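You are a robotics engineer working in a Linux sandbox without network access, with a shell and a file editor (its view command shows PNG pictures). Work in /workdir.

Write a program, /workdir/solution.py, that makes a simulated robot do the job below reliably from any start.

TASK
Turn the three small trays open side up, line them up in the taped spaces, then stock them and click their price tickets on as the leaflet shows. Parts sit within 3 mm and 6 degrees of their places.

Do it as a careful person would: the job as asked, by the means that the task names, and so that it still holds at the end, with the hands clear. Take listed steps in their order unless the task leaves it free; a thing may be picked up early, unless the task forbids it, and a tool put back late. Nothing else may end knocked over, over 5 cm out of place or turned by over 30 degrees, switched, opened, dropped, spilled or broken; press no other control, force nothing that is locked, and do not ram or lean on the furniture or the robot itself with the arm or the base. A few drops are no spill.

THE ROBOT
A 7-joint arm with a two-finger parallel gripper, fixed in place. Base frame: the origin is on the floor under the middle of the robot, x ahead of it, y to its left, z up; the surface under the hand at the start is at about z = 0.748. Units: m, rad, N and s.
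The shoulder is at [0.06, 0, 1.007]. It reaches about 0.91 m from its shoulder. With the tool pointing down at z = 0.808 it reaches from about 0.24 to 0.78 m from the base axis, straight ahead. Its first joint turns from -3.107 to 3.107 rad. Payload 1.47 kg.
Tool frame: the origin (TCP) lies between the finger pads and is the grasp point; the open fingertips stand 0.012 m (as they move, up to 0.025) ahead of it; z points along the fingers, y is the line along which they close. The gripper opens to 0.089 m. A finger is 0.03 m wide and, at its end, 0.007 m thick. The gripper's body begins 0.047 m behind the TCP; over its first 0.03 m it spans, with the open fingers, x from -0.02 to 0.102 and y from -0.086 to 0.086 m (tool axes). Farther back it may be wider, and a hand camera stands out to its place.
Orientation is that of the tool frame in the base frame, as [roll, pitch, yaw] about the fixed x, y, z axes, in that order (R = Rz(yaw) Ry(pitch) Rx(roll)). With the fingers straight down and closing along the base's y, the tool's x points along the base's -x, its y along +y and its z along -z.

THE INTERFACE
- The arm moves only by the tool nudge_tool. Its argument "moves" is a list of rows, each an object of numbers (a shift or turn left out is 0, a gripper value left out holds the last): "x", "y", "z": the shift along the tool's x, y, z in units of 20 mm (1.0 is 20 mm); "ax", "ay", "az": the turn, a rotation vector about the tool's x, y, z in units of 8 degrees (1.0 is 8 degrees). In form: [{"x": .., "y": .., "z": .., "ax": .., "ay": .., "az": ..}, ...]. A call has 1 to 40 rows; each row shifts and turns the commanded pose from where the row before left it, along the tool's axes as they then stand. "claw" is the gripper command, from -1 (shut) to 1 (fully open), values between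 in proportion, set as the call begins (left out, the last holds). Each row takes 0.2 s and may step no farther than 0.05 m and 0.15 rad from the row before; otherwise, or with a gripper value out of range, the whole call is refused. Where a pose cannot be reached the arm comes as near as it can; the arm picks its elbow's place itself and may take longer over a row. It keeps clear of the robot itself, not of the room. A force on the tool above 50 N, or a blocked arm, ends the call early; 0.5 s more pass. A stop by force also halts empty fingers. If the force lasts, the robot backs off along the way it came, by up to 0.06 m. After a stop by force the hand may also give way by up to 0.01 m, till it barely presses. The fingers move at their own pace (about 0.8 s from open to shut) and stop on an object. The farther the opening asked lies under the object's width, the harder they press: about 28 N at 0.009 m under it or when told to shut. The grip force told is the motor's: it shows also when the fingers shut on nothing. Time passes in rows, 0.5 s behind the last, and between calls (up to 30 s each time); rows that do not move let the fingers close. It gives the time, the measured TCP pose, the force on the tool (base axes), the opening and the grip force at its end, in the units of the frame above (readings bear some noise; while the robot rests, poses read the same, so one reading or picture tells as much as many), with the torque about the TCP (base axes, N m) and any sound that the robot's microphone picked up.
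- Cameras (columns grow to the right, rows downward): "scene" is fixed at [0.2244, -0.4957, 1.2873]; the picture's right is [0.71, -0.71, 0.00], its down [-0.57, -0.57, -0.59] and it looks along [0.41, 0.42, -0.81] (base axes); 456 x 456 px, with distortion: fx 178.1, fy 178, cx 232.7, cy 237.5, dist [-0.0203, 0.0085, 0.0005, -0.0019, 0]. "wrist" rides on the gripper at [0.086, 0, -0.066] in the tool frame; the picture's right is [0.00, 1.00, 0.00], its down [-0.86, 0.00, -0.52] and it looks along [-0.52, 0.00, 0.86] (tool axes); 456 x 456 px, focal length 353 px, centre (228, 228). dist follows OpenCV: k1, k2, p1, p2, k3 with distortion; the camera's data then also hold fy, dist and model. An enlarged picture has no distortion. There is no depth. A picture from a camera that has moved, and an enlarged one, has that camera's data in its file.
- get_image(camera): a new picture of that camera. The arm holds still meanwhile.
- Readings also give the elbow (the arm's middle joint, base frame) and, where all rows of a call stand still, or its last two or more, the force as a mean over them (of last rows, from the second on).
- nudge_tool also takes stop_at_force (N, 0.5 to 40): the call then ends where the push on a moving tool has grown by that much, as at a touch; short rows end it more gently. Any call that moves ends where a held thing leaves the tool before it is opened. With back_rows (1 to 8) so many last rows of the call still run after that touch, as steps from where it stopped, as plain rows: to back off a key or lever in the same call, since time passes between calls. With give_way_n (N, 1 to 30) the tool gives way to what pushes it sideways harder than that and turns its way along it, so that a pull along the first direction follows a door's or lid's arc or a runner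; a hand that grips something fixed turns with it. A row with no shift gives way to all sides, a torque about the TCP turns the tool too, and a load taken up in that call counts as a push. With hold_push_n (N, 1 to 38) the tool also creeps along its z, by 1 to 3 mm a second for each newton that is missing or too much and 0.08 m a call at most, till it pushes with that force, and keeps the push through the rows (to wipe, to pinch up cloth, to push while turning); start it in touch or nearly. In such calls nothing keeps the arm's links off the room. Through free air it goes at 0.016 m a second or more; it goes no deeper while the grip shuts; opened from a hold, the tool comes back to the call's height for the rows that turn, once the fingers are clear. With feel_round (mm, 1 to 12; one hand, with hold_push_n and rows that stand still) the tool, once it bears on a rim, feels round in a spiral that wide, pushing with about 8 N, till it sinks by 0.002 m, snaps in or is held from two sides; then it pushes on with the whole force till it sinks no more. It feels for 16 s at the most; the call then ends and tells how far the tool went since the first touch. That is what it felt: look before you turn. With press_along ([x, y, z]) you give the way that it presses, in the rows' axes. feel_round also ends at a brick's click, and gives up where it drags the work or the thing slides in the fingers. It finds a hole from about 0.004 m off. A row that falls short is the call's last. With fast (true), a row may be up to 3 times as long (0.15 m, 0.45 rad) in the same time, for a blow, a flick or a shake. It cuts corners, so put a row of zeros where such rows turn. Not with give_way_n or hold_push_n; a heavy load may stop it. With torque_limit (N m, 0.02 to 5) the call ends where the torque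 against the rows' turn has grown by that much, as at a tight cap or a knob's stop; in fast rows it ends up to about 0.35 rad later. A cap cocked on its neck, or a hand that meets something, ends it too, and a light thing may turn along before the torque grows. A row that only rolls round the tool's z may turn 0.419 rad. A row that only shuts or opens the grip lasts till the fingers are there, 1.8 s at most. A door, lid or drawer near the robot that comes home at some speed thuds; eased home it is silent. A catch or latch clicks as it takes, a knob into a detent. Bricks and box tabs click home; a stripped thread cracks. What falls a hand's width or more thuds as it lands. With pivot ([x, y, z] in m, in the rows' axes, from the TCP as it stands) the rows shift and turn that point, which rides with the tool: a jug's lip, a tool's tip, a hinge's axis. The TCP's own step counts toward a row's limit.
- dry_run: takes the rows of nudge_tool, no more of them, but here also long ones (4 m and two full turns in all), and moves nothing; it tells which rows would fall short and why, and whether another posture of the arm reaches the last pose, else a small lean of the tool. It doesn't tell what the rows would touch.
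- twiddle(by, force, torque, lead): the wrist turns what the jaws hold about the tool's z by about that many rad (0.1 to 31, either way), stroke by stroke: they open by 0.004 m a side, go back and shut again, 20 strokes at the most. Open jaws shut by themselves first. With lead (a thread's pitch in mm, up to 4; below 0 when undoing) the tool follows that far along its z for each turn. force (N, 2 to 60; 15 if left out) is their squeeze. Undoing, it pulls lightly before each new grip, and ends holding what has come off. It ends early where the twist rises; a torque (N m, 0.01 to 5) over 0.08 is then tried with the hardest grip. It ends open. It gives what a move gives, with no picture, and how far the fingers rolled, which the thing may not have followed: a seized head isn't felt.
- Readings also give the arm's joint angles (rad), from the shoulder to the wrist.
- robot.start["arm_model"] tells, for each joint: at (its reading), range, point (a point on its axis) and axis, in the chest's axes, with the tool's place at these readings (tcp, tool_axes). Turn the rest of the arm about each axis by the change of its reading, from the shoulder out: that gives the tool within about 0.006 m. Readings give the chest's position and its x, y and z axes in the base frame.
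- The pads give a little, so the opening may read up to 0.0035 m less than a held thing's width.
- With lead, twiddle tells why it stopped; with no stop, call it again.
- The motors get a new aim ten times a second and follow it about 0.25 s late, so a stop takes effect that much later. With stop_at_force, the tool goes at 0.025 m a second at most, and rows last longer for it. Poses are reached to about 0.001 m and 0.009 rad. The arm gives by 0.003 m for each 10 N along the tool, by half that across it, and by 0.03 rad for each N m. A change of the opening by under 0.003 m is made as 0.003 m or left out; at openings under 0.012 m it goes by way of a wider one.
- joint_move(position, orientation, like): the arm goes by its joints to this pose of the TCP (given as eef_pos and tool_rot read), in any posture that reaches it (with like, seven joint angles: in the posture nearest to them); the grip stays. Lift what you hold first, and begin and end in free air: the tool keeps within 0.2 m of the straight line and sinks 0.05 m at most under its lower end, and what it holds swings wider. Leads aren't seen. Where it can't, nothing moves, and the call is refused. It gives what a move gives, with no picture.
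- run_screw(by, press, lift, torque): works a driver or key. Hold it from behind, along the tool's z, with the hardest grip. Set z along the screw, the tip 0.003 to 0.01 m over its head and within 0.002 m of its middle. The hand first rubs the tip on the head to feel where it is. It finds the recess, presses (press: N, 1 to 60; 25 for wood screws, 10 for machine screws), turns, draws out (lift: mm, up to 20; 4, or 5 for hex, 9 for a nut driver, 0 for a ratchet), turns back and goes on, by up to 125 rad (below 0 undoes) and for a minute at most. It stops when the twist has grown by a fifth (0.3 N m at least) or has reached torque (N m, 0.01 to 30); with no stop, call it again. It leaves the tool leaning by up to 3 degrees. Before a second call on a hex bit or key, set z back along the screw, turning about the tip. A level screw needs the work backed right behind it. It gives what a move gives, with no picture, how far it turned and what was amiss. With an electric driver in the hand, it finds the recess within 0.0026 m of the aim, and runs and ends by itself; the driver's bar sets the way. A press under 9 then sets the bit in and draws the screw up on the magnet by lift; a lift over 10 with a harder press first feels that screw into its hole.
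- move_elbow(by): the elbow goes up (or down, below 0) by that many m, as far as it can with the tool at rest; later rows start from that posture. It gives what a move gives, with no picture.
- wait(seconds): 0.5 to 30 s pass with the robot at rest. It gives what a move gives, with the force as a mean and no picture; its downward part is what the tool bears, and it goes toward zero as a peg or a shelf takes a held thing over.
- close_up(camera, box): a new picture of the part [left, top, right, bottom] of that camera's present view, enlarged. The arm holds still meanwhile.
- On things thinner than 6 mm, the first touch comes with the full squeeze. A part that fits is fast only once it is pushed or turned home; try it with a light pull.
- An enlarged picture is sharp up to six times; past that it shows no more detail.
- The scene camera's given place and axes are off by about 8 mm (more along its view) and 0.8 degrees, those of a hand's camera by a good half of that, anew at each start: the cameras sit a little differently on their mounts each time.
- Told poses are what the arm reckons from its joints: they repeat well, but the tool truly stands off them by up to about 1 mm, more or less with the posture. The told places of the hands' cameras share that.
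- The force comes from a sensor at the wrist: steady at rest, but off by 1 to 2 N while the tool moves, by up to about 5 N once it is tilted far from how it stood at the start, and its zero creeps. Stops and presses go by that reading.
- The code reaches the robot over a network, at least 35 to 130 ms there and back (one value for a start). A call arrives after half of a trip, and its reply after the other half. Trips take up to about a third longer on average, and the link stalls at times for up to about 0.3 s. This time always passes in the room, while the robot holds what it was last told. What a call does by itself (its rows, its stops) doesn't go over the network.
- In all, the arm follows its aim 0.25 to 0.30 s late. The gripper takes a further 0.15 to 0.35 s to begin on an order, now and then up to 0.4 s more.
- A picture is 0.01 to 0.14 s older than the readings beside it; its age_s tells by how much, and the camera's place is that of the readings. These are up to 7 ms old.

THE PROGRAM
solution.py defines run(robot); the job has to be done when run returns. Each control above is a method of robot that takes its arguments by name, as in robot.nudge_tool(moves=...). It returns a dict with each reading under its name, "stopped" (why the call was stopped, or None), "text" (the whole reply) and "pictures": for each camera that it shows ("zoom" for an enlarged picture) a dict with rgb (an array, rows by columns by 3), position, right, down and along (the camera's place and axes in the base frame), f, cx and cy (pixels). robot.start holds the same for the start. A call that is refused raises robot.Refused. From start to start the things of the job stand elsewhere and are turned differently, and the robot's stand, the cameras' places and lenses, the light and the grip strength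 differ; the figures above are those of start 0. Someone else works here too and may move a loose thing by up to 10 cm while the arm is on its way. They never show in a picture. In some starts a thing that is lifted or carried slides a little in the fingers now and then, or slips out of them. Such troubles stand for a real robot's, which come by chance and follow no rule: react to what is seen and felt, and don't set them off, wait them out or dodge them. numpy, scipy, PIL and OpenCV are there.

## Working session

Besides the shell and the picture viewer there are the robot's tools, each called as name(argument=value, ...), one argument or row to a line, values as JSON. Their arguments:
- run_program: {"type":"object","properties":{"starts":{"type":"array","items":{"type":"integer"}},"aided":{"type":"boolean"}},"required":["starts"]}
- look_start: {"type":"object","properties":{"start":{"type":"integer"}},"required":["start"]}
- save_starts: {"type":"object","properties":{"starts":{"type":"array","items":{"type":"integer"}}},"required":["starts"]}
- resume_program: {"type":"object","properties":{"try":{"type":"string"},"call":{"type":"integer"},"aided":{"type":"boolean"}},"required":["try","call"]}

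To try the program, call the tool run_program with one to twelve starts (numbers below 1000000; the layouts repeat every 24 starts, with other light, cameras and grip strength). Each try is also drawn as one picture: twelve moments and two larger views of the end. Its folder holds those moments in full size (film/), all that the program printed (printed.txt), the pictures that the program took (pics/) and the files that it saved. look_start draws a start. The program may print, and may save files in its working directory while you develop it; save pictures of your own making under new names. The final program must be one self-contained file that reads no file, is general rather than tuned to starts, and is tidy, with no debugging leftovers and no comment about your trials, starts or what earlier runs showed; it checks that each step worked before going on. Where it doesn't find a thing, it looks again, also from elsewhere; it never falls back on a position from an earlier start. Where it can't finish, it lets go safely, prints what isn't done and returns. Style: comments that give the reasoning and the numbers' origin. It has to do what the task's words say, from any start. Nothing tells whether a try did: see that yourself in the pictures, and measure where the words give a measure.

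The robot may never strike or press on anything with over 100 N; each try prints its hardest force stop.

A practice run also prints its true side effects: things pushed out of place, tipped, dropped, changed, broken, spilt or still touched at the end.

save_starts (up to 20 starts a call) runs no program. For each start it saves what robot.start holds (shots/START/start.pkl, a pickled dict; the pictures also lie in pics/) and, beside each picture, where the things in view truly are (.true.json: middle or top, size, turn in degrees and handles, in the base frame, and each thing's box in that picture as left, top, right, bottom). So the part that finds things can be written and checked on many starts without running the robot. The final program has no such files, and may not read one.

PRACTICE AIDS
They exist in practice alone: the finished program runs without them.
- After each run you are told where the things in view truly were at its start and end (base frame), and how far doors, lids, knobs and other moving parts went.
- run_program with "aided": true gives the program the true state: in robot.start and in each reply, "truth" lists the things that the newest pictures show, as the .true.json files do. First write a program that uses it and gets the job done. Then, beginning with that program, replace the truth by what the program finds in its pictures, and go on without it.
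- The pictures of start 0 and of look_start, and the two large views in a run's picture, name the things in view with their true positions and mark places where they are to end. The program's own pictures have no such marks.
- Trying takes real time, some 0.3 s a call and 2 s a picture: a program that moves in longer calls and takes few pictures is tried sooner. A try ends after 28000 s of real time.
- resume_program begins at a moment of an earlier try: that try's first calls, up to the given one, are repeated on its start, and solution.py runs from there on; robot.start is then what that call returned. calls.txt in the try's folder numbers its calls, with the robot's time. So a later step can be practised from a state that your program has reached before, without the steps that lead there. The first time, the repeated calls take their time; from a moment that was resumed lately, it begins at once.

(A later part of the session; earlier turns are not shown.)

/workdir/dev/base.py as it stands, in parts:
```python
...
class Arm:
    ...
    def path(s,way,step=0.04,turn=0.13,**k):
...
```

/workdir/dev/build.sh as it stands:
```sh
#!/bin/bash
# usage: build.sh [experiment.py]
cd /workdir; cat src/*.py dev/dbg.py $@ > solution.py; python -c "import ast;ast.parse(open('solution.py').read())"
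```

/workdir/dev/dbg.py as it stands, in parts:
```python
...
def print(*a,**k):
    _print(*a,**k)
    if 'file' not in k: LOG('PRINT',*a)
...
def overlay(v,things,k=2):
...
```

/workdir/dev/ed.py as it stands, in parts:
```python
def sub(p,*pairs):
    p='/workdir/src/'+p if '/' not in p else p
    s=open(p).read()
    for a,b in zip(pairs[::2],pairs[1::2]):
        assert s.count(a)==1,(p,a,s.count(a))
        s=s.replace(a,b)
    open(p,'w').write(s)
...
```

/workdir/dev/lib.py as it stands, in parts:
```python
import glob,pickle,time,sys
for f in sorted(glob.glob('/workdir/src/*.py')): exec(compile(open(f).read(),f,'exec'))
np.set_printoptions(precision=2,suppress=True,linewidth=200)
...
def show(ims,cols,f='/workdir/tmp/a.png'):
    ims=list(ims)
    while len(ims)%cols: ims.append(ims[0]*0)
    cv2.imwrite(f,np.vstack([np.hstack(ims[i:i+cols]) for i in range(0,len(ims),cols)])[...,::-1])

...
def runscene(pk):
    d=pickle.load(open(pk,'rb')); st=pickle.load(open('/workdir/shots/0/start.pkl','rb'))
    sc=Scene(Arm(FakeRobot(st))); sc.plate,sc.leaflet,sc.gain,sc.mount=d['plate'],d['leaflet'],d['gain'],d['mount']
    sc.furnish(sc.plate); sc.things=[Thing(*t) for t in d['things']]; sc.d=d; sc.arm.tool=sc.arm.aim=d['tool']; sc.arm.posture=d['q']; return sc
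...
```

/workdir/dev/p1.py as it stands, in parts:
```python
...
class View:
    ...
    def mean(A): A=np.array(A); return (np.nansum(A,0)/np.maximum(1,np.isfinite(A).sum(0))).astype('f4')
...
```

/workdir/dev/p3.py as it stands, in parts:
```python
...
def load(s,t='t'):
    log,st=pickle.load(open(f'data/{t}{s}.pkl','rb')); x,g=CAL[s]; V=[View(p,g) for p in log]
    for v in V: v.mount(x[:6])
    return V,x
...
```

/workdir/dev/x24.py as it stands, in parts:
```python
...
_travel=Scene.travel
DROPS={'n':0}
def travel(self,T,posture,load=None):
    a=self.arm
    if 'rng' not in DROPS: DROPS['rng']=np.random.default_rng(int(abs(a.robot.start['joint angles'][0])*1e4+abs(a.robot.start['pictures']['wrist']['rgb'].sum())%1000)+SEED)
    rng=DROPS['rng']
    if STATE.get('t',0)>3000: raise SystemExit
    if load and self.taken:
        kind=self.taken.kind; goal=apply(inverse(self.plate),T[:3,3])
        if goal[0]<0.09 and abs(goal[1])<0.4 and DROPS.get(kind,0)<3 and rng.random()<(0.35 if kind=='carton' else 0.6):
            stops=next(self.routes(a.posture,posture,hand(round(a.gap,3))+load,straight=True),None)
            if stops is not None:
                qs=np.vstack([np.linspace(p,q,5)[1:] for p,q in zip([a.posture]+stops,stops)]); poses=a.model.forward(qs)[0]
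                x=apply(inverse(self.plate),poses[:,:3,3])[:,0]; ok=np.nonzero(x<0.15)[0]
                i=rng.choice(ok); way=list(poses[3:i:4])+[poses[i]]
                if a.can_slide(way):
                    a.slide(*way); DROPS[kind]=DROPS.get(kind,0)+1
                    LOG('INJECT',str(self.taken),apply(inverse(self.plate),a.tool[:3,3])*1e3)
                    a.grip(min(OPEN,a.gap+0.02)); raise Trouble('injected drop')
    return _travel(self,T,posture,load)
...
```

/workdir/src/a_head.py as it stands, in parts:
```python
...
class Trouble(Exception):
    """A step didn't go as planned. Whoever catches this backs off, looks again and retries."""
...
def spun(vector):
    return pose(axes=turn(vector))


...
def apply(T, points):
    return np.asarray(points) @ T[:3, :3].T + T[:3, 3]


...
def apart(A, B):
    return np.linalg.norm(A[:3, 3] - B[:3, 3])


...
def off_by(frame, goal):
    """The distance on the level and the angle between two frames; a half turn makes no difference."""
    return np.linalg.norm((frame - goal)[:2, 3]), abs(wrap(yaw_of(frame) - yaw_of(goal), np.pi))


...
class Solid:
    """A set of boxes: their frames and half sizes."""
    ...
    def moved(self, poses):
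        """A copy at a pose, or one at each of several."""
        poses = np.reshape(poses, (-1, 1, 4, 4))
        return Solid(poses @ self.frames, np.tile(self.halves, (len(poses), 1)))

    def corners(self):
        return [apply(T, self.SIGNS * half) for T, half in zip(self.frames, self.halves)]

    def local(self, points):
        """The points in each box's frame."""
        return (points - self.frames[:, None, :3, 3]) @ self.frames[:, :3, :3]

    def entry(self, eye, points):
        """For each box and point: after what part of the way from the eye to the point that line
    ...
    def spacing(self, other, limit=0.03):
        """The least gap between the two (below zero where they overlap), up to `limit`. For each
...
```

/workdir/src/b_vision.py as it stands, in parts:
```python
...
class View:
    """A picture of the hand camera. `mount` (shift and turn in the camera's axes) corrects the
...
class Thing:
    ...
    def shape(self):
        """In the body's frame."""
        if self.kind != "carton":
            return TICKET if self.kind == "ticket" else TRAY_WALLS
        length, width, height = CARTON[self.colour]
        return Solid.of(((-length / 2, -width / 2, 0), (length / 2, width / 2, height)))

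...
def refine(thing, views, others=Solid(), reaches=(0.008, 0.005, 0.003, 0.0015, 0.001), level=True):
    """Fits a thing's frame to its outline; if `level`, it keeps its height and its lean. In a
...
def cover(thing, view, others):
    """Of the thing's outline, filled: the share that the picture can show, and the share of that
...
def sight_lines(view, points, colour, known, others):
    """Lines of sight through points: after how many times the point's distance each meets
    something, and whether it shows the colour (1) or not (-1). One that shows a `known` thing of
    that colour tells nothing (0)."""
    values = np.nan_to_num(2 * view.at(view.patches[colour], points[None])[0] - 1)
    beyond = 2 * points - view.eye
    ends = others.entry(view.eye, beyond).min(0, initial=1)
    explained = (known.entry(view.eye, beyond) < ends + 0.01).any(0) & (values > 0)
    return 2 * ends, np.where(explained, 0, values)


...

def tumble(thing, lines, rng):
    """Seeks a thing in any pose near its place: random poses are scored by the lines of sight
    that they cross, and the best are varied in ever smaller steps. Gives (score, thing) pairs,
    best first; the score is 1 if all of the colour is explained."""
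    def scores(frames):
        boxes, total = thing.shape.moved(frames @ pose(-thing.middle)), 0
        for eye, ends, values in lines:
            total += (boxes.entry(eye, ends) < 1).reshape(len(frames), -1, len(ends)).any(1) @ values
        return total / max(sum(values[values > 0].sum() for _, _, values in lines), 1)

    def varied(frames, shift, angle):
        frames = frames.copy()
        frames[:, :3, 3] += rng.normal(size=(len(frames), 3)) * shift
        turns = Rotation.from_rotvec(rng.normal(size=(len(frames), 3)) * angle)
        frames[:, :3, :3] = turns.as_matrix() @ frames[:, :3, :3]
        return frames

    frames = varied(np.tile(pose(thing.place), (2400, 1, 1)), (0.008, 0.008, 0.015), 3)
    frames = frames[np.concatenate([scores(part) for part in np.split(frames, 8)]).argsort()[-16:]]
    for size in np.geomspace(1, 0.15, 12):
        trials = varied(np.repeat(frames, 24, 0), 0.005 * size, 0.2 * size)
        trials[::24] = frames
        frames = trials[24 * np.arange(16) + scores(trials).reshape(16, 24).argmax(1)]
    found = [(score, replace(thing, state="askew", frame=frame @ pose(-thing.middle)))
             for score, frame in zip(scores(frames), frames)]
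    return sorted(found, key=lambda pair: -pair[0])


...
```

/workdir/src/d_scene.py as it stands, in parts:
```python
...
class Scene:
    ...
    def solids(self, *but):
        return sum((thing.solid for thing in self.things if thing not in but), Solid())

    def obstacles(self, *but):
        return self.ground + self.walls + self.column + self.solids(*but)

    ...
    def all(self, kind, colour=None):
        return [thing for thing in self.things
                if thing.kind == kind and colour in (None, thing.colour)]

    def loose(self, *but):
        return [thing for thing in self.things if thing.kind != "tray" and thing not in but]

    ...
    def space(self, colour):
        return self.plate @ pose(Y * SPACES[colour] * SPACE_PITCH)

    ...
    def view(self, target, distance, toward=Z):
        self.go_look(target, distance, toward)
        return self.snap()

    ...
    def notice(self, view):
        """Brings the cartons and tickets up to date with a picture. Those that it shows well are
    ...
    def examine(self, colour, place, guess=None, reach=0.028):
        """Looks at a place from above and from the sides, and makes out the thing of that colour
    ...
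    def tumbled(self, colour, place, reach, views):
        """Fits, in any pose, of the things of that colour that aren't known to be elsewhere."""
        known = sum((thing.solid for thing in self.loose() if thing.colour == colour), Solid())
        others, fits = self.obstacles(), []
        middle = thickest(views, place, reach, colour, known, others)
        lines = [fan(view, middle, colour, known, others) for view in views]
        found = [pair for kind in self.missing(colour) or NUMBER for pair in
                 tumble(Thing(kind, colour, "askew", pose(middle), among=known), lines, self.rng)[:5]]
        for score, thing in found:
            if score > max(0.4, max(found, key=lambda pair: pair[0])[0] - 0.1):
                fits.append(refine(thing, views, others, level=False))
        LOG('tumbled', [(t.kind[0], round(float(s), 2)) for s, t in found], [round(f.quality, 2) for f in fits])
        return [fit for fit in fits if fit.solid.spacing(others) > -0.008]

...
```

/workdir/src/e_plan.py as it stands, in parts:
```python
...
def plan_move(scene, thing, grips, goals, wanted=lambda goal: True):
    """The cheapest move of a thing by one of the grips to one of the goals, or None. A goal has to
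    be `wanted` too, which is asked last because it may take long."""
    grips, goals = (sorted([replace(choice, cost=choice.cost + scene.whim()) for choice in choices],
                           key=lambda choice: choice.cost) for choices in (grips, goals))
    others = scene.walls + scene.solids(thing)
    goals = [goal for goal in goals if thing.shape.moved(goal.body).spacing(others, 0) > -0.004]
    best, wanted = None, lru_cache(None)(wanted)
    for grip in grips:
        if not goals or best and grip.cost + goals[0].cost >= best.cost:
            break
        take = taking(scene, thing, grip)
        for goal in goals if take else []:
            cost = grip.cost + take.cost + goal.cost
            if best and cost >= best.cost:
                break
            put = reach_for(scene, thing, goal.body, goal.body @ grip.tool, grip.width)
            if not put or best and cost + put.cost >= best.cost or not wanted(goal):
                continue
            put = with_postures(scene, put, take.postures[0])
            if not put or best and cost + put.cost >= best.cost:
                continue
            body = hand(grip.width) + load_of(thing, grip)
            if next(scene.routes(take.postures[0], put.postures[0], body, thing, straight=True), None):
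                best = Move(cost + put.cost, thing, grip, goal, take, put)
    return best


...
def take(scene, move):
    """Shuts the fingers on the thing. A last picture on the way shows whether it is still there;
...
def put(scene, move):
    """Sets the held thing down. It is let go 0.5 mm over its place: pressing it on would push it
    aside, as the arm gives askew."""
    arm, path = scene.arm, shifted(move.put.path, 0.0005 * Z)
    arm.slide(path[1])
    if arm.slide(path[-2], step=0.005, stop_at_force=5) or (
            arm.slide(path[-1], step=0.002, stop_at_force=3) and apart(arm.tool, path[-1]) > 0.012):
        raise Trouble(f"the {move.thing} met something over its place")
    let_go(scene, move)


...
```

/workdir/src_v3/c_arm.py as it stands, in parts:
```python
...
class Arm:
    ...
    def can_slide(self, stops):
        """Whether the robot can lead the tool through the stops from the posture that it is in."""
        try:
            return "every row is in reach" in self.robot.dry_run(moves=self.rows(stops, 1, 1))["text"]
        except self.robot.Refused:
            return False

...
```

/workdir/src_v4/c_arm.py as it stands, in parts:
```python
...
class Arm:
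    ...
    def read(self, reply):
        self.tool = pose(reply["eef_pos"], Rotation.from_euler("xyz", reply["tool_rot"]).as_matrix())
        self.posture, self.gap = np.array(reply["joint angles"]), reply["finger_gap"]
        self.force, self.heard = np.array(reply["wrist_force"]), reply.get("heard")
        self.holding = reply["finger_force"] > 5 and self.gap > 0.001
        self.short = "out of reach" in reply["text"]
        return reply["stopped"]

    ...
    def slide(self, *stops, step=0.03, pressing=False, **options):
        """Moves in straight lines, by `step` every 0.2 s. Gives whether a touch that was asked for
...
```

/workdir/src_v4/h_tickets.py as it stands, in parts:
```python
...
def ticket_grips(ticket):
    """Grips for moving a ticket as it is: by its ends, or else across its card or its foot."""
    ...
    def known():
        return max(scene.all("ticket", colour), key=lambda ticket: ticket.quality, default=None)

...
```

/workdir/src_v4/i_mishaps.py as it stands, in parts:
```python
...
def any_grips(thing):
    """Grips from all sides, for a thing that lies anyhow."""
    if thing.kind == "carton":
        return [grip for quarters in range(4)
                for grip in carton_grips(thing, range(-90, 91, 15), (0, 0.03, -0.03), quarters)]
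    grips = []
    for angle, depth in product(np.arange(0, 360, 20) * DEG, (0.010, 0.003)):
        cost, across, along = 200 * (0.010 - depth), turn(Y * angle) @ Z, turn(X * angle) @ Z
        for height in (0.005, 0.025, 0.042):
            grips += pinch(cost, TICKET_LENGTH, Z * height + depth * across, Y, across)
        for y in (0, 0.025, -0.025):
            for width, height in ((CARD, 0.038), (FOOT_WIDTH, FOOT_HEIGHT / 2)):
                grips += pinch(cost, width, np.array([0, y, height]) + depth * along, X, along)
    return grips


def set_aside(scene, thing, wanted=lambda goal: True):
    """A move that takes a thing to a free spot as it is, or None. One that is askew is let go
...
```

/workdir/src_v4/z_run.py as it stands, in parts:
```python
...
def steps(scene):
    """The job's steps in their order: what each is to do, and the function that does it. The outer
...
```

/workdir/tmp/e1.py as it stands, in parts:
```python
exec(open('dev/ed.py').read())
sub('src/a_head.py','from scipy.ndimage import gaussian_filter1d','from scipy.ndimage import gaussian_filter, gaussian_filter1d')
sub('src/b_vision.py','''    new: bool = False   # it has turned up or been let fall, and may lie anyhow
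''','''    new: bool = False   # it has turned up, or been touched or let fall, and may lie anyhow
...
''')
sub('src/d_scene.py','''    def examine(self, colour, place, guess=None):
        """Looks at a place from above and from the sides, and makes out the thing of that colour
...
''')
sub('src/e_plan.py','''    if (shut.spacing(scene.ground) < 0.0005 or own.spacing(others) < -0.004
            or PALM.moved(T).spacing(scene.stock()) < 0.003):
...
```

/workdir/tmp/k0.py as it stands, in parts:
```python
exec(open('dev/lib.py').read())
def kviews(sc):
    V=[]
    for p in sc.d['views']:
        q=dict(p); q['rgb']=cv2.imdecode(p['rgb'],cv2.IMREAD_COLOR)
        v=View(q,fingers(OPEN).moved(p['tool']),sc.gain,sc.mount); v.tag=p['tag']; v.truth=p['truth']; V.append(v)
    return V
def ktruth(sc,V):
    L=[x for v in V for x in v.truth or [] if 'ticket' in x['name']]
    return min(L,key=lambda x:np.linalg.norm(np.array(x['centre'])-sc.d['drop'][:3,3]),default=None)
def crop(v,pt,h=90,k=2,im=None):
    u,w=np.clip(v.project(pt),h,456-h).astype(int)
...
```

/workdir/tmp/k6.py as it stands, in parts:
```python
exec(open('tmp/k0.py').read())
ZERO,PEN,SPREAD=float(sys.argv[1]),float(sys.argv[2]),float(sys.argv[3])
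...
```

```bash
cd /workdir && cat > tmp/e2.py <<'E'
exec(open('dev/ed.py').read())
sub('src/b_vision.py','''    something, and whether it shows the colour (1) or not (-1). One that shows a `known` thing of
    that colour tells nothing (0)."""''','''    something, and whether it shows the colour (1) or not (-1). One that ends on a `known` thing
    of that colour tells nothing (0)."""''',
'''    explained = (known.entry(view.eye, beyond) < ends + 0.01).any(0) & (values > 0)
    return 2 * ends, np.where(explained, 0, values)
''','''    return 2 * ends, values * (known.entry(view.eye, beyond) > ends + 0.01).all(0)
''',
'''def tumble(thing, lines, rng):
    """Seeks a thing in any pose near its place: random poses are scored by the lines of sight
    that they cross, and the best are varied in ever smaller steps. Gives (score, thing) pairs,
    best first; the score is 1 if all of the colour is explained."""
''','''def tumble(thing, lines, others, rng):
    """Seeks a thing in any pose near its place: random poses are scored by the lines of sight
    that they cross, and the best are varied in ever smaller steps. Gives (score, thing) pairs,
    best first; the score is 1 if all of the colour is explained and nothing is inside `others`."""
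    probes = np.vstack(Solid(thing.shape.frames, 0.7 * thing.shape.halves).corners()) - thing.middle

''',
'''        return total / max(sum(values[values > 0].sum() for _, _, values in lines), 1)
''','''        points = probes @ frames[:, :3, :3].transpose(0, 2, 1) + frames[:, None, :3, 3]
        inside = (np.abs(others.local(points.reshape(-1, 3))) < others.halves[:, None] - 0.002).all(2).any(0)
        return (total / max(sum(values[values > 0].sum() for _, _, values in lines), 1)
                - inside.reshape(len(frames), -1).mean(1))
''','(0.008, 0.008, 0.015), 3)','0.013, 3)')
sub('src/d_scene.py','among=known), lines, self.rng)','among=known), lines, others, self.rng)')
E
python tmp/e2.py; ls runs/0[45]*/e*.pkl | wc -l; cat > tmp/k7.py <<'E'
src=sys_src=__import__('sys').argv[1]
exec(open('dev/lib.py').read().replace('/workdir/src/',f'/workdir/{src}/'))
R={}
for f in sorted(glob.glob('runs/0[45]*/e*.pkl')):
    try: sc=runscene(f)
    except Exception as e: continue
    d=sc.d; V=[View(p,Solid(*p['screen']),sc.gain,sc.mount) for p in d['views']][:5]
    a=(d['colour'],d['place'])+((V,) if src!='src' else (0.028,V))
    F=sc.tumbled(*a); b=max(F,key=lambda x:x.quality,default=None)
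    R[f]=b and (b.kind,round(b.quality,2),apply(b.body,b.middle))
pickle.dump(R,open(f'tmp/k7{src}.pkl','wb'))
E
export OMP_NUM_THREADS=1; time (python tmp/k7.py src & python tmp/k7.py src_v4; wait); python - <<'E'
import pickle,numpy as np
A,B=(pickle.load(open(f'/workdir/tmp/k7{s}.pkl','rb')) for s in ('src_v4','src'))
print(len(A))
for f in A:
    a,b=A[f],B[f]
    if (a is None)!=(b is None) or a and (np.linalg.norm(a[2]-b[2])>0.003 or abs(a[1]-b[1])>0.06): print(f,a and a[:2],b and b[:2],a and b and round(np.linalg.norm(a[2]-b[2])*1e3))
print(sum(a is None for a in A.values()),sum(a is None for a in B.values()))
E
```

```text
105
105
runs/047_start6/e0926.pkl ('ticket', 0.86) ('ticket', 0.98) 0
runs/047_start6/e1007.pkl ('ticket', 0.81) ('ticket', 0.99) 2
runs/047_start6/e1153.pkl ('ticket', 0.95) ('ticket', 0.77) 2
runs/047_start6/e1218.pkl ('ticket', 0.79) ('ticket', 0.97) 2
runs/047_start6/e1352.pkl None ('ticket', 0.99) None
runs/051_start10/e1348.pkl ('ticket', 0.5) ('ticket', 0.96) 10
runs/051_start16/e0679.pkl None ('ticket', 0.91) None
runs/051_start16/e1002.pkl ('carton', 0.55) ('carton', 0.57) 3
runs/051_start18/e1274.pkl None ('ticket', 0.96) None
runs/051_start18/e1376.pkl None ('ticket', 0.95) None
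runs/051_start18/e1559.pkl None ('ticket', 0.99) None
runs/051_start18/e1841.pkl None ('ticket', 0.94) None
runs/051_start18/e1926.pkl None ('ticket', 0.96) None
runs/051_start6/e0987.pkl ('ticket', 0.82) ('ticket', 0.96) 1
runs/051_start6/e1086.pkl ('ticket', 0.84) ('ticket', 0.99) 0
runs/051_start6/e1112.pkl ('ticket', 0.82) ('ticket', 0.99) 0
runs/051_start6/e1826.pkl ('carton', 0.59) ('carton', 0.77) 1
runs/051_start6/e1939.pkl ('carton', 0.7) ('carton', 0.76) 11
runs/051_start6/e2021.pkl ('ticket', 0.65) ('ticket', 1.0) 14
22 15
real	4m53.542s
user	8m11.814s
sys	0m54.618s
```

```bash
cd /workdir && python - <<'E'
import pickle,numpy as np
A,B=(pickle.load(open(f'/workdir/tmp/k7{s}.pkl','rb')) for s in ('src_v4','src'))
for f in B:
    if B[f] is None or B[f][1]<0.8: print(f,A[f] and A[f][:2],B[f] and B[f][:2])
E
cat > tmp/k8.py <<'E'
exec(open('tmp/k0.py').read())
B=pickle.load(open('tmp/k7src.pkl','rb')); ims=[]
for f in B:
    if B[f] is None or B[f][1]<0.8:
        sc=runscene(f); d=sc.d; V=[View(p,Solid(*p['screen']),sc.gain,sc.mount) for p in d['views']][:5]
        im=crop(V[0],d['place'],100,2,overlay(V[0],sc.loose())); cv2.putText(im,f[5:-4].replace('start','')+' '+d['colour']+(' %.2f'%B[f][1] if B[f] else ''),(3,14),0,.55,(255,255,255),2); ims.append(cv2.resize(im,(320,320)))
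show(ims,6)
E
python tmp/k8.py
```

```text
runs/047_start1/e0567.pkl None None
runs/047_start17/e0661.pkl None None
runs/047_start5/e0784.pkl None None
runs/047_start5/e0923.pkl ('ticket', 0.78) ('ticket', 0.78)
runs/047_start6/e0710.pkl None None
runs/047_start6/e1025.pkl ('ticket', 0.72) ('ticket', 0.72)
runs/047_start6/e1153.pkl ('ticket', 0.95) ('ticket', 0.77)
runs/047_start6/e1175.pkl None None
runs/051_start1/e0486.pkl None None
runs/051_start1/e0510.pkl None None
runs/051_start1/e0659.pkl None None
runs/051_start10/e1117.pkl None None
runs/051_start10/e1201.pkl None None
runs/051_start12/e0744.pkl None None
runs/051_start12/e0865.pkl None None
runs/051_start12/e1294.pkl ('ticket', 0.69) ('ticket', 0.69)
runs/051_start12/e1313.pkl ('ticket', 0.7) ('ticket', 0.71)
runs/051_start12/e1364.pkl None None
runs/051_start12/e1577.pkl None None
runs/051_start12/e1600.pkl ('ticket', 0.64) ('ticket', 0.62)
runs/051_start16/e0809.pkl ('carton', 0.58) ('carton', 0.58)
runs/051_start16/e0836.pkl ('carton', 0.54) ('carton', 0.58)
runs/051_start16/e0854.pkl ('carton', 0.53) ('carton', 0.55)
runs/051_start16/e0955.pkl ('carton', 0.54) ('carton', 0.53)
runs/051_start16/e0984.pkl ('carton', 0.56) ('carton', 0.58)
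runs/051_start16/e1002.pkl ('carton', 0.55) ('carton', 0.57)
runs/051_start6/e0890.pkl None None
runs/051_start6/e1826.pkl ('carton', 0.59) ('carton', 0.77)
runs/051_start6/e1899.pkl ('carton', 0.61) ('carton', 0.63)
runs/051_start6/e1939.pkl ('carton', 0.7) ('carton', 0.76)
runs/051_start6/e1962.pkl ('carton', 0.64) ('carton', 0.69)
runs/051_start9/e0455.pkl ('carton', 0.63) ('carton', 0.63)
runs/051_start9/e1049.pkl ('ticket', 0.76) ('ticket', 0.76)
```

View /workdir/tmp/a.png

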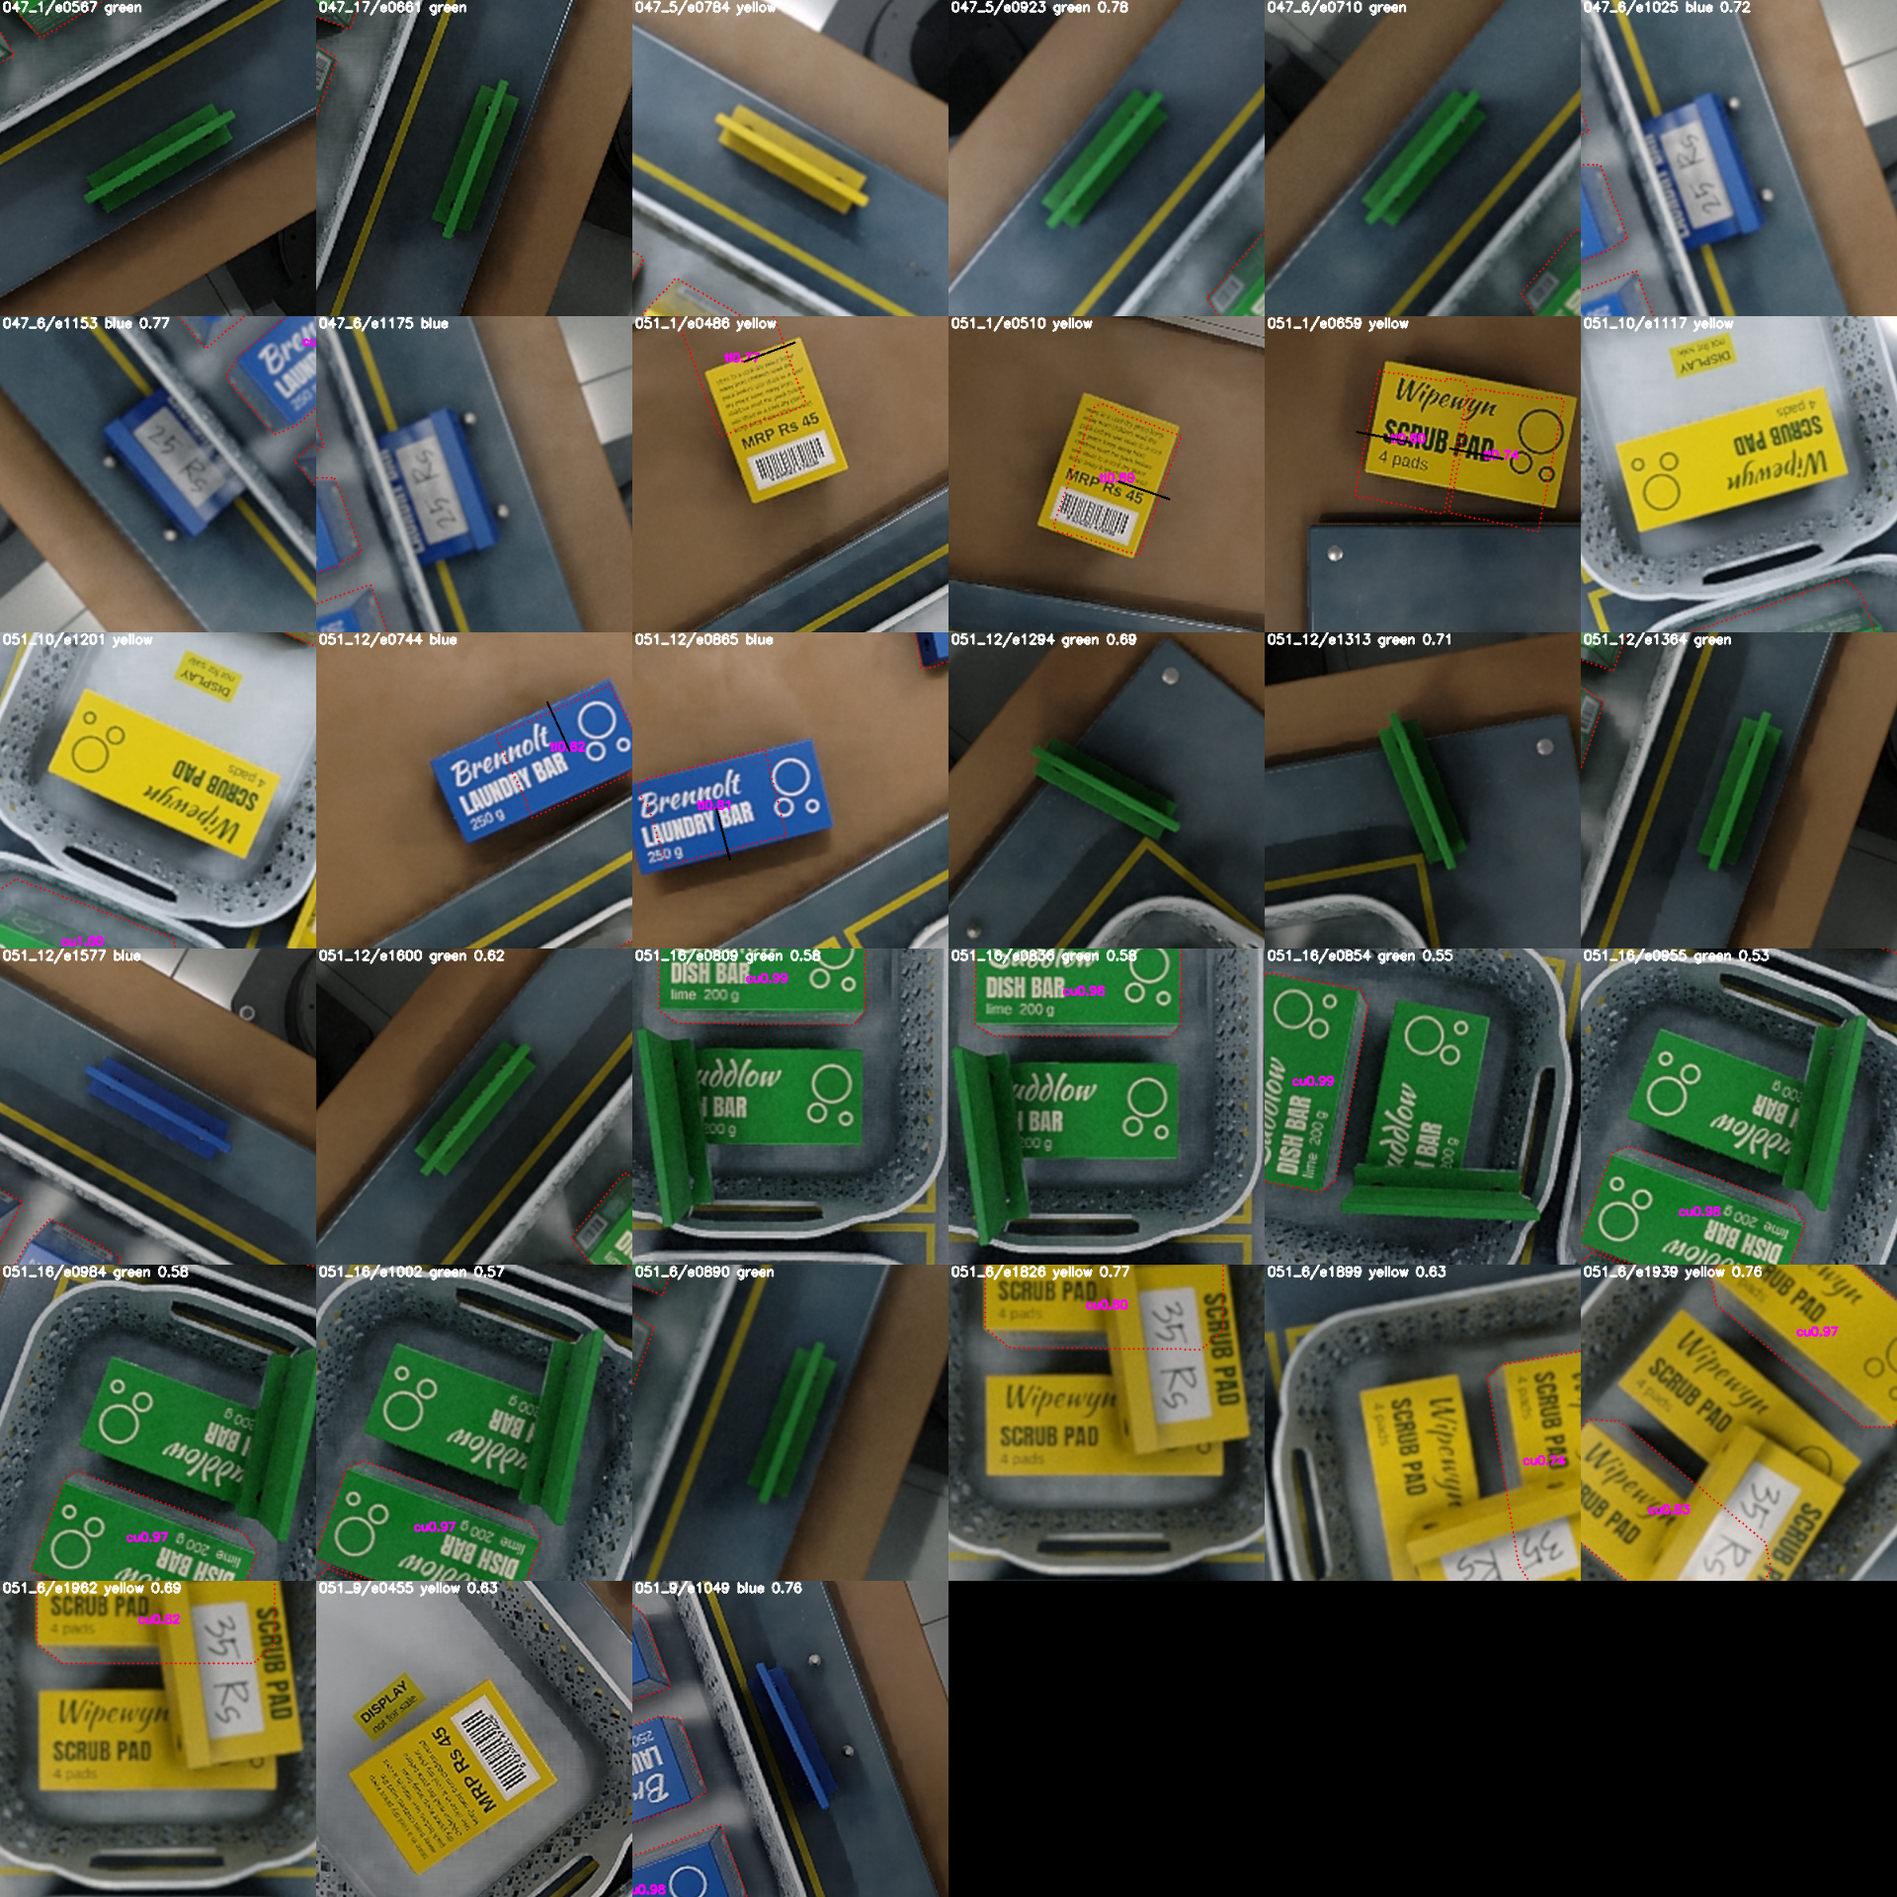

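```bash
cd /workdir && cat > tmp/e3.py <<'E'
exec(open('dev/ed.py').read())
sub('src/e_plan.py','''    others = scene.walls + scene.solids(thing)
    goals = [goal for goal in goals if thing.shape.moved(goal.body).spacing(others, 0) > -0.004]
    best, wanted = None, lru_cache(None)(wanted)
''','''    best, others = None, scene.walls + scene.solids(thing)

    @lru_cache(maxsize=None)
    def allowed(goal):
        return thing.shape.moved(goal.body).spacing(others, 0) > -0.004 and wanted(goal)

''','or not wanted(goal):','or not allowed(goal):',
'''    if arm.slide(path[-2], step=0.005, stop_at_force=5) or (
            arm.slide(path[-1], step=0.002, stop_at_force=3) and apart(arm.tool, path[-1]) > 0.012):
        raise Trouble(f"the {move.thing} met something over its place")
''','''    if arm.slide(path[-2], step=0.005, stop_at_force=5) or (
            arm.slide(path[-1], step=0.002, stop_at_force=3) and apart(arm.tool, path[-1]) > 0.012):
        raise Trouble(f"the {move.thing} " + ("met something" if arm.holding else "has slipped"))
''')
sub('src/i_mishaps.py','''    grips = []
    for angle, depth in product(''','''    grips = [replace(grip, tool=spun(Z * half) @ grip.tool)
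             for grip in ticket_grips(replace(thing, state="lying")) for half in (0, np.pi)]
    for angle, depth in product(''')
sub('dev/x24.py','''                if a.can_slide(way):
                    a.slide(*way); DROPS''','''                if True:
                    _travel(self,poses[i],qs[i],load); DROPS''')
E
python tmp/e3.py; cat > tmp/k9.py <<'E'
exec(open('tmp/k0.py').read())
for f in ['start19/kgreen0','start4/kyellow0','start9/kgreen0','start2/kgreen0','start10/kgreen0','start10/kyellow0','start13/kblue0']:
    sc=runscene(f'runs/054_{f}.pkl'); V=kviews(sc); c=sc.d['colour']; sc.surveyed=True
    t=ktruth(sc,V)
    sc.things=[x for x in sc.things if not (x.kind=='ticket' and x.colour==c)]
    W=[v for v in V if v.tag[0] in (0,30)]; W=[W[i] for i in (0,1,3,2,4)]+[W[0]]*4; it=iter(W)
    sc.view=lambda *a: next(it)
    sc.notice(V[0])
    b=sc.examine(c,sc.space(c)[:3,3]+0.04*Z,reach=0.13); t0=time.time()
    m=set_aside(sc,b); print(f,b.state,b.quality,m and (m.cost,m.grip.width,m.take.opening,m.take.cost),time.time()-t0)
    if m:   # hover check, from the stored views
        for v in V:
            o=sc.obstacles(b); fit=refine(b,[v],o,reaches=(0.003,0.0015,0.001)); sh,co=cover(fit,v,o)
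            print('   ',v.tag,round(fit.quality,2),round(sh,2),round(co,2),np.array(off_by(fit.frame,b.frame))*(1e3,57))
E
python tmp/k9.py
```

```text
start19/kgreen0 askew 0.9371428571428572 (np.float64(6.708089594316933), 0.009, 0.033, np.float64(1.4084964043526012)) 25.176238298416138
    (0, 0) 0.9 0.99 0.98 [0.24 0.12]
    (30, 0) 0.95 0.95 0.99 [0.33 0.18]
    (30, 90) 0.96 0.95 0.97 [0.65 0.15]
    (30, 180) 0.94 1.0 0.98 [1.47 0.32]
    (30, 270) 0.95 1.0 0.99 [0.65 0.33]
    (48, 0) 0.96 0.93 0.99 [0.7  0.24]
    (48, 90) 0.95 0.89 0.98 [0.26 0.19]
    (48, 180) 0.97 0.98 0.98 [0.93 0.69]
    (48, 270) 0.96 0.96 0.97 [0.5  0.21]
start4/kyellow0 up 0.9327354260089686 None 0.3359529972076416
start9/kgreen0 askew 0.9117647058823529 (np.float64(5.480263212368431), 0.07, 0.0887, np.float64(1.899295300474662)) 3.8893353939056396
    (0, 0) 0.95 1.0 1.0 [0.23 0.09]
    (30, 0) 0.96 1.0 1.0 [0.65 0.16]
    (30, 90) 0.87 1.0 0.97 [1.11 0.76]
    (30, 180) 0.93 1.0 0.98 [0.77 0.21]
    (30, 270) 0.93 1.0 1.0 [0.85 0.  ]
    (48, 0) 0.93 0.94 0.99 [0.66 0.12]
    (48, 90) 0.84 1.0 0.96 [0.91 0.62]
    (48, 180) 0.91 1.0 0.98 [0.54 0.  ]
    (48, 270) 0.94 1.0 1.0 [0.57 0.09]
start2/kgreen0 askew 0.9203084832904884 (np.float64(3.229479663120702), 0.07, 0.0887, np.float64(0.9679101468074198)) 2.0959441661834717
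    (0, 0) 0.96 1.0 0.58 [0.18 0.2 ]
    (30, 0) 0.95 1.0 0.66 [0.2  0.17]
    (30, 90) 0.94 1.0 0.99 [0.24 0.12]
    (30, 180) 0.93 1.0 0.98 [0.49 0.06]
    (30, 270) 0.97 1.0 0.38 [0.63 0.3 ]
    (48, 0) 0.72 1.0 0.98 [0.13 0.49]
    (48, 90) 0.94 1.0 0.96 [0.42 0.57]
    (48, 180) 0.97 1.0 0.96 [1.25 0.04]
    (48, 270) 0.97 1.0 0.86 [2.38 0.3 ]
start10/kgreen0 askew 0.95 (np.float64(1.076360456941671), 0.004, 0.028, np.float64(0.11820337741817874)) 9.920400142669678
    (0, 0) 0.97 1.0 0.98 [0.14 0.35]
    (30, 0) 0.93 1.0 0.96 [0.17 0.27]
    (30, 90) 0.88 1.0 0.98 [0.52 0.52]
    (30, 180) 1.0 1.0 0.91 [0.44 0.56]
    (30, 270) 0.97 1.0 0.99 [0.43 1.26]
    (48, 0) 0.98 1.0 0.98 [0.94 1.18]
    (48, 90) 0.82 1.0 0.97 [0.32 0.61]
    (48, 180) 1.0 1.0 0.98 [1.23 0.65]
    (48, 270) 1.0 1.0 0.99 [0.55 0.43]
start10/kyellow0 askew 0.9635036496350365 (np.float64(1.16936099699203), 0.07, 0.0887, np.float64(0.12817121969670026)) 19.07972288131714
    (0, 0) 1.0 1.0 0.98 [1.   0.09]
    (30, 0) 1.0 1.0 1.0 [0.27 0.07]
    (30, 90) 1.0 1.0 0.92 [1.55 1.04]
    (30, 180) 0.95 1.0 0.84 [0.83 0.38]
    (30, 270) 1.0 1.0 0.99 [0.44 0.  ]
    (48, 0) 1.0 1.0 1.0 [1.31 0.51]
    (48, 90) 1.0 1.0 0.95 [2.36 0.54]
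    (48, 180) 0.93 1.0 0.85 [1.24 0.21]
    (48, 270) 1.0 1.0 0.99 [1.15 0.15]
start13/kblue0 askew 0.9238754325259516 (np.float64(0.8627586872843629), 0.07, 0.0887, np.float64(0.12417929415386574)) 2.953834056854248
    (0, 0) 0.94 1.0 0.97 [0.75 0.19]
    (30, 0) 0.95 1.0 0.97 [0.1  0.01]
    (30, 90) 0.98 1.0 0.97 [0.54 0.02]
    (30, 180) 1.0 1.0 0.66 [0.77 0.49]
    (30, 270) 0.91 1.0 0.96 [0.63 0.05]
    (48, 0) 0.91 1.0 0.95 [1.17 0.28]
    (48, 90) 0.93 0.96 0.97 [0.75 0.8 ]
    (48, 180) 0.98 1.0 0.6 [1.78 0.75]
    (48, 270) 1.0 1.0 0.93 [0.59 0.76]
```

```bash
cd /workdir && sed -i 's/0.35 if kind/0.2 if kind/; s/^SEED=0/SEED=1/' dev/x24.py && dev/build.sh dev/x24.py
```

```text
(no output)
```

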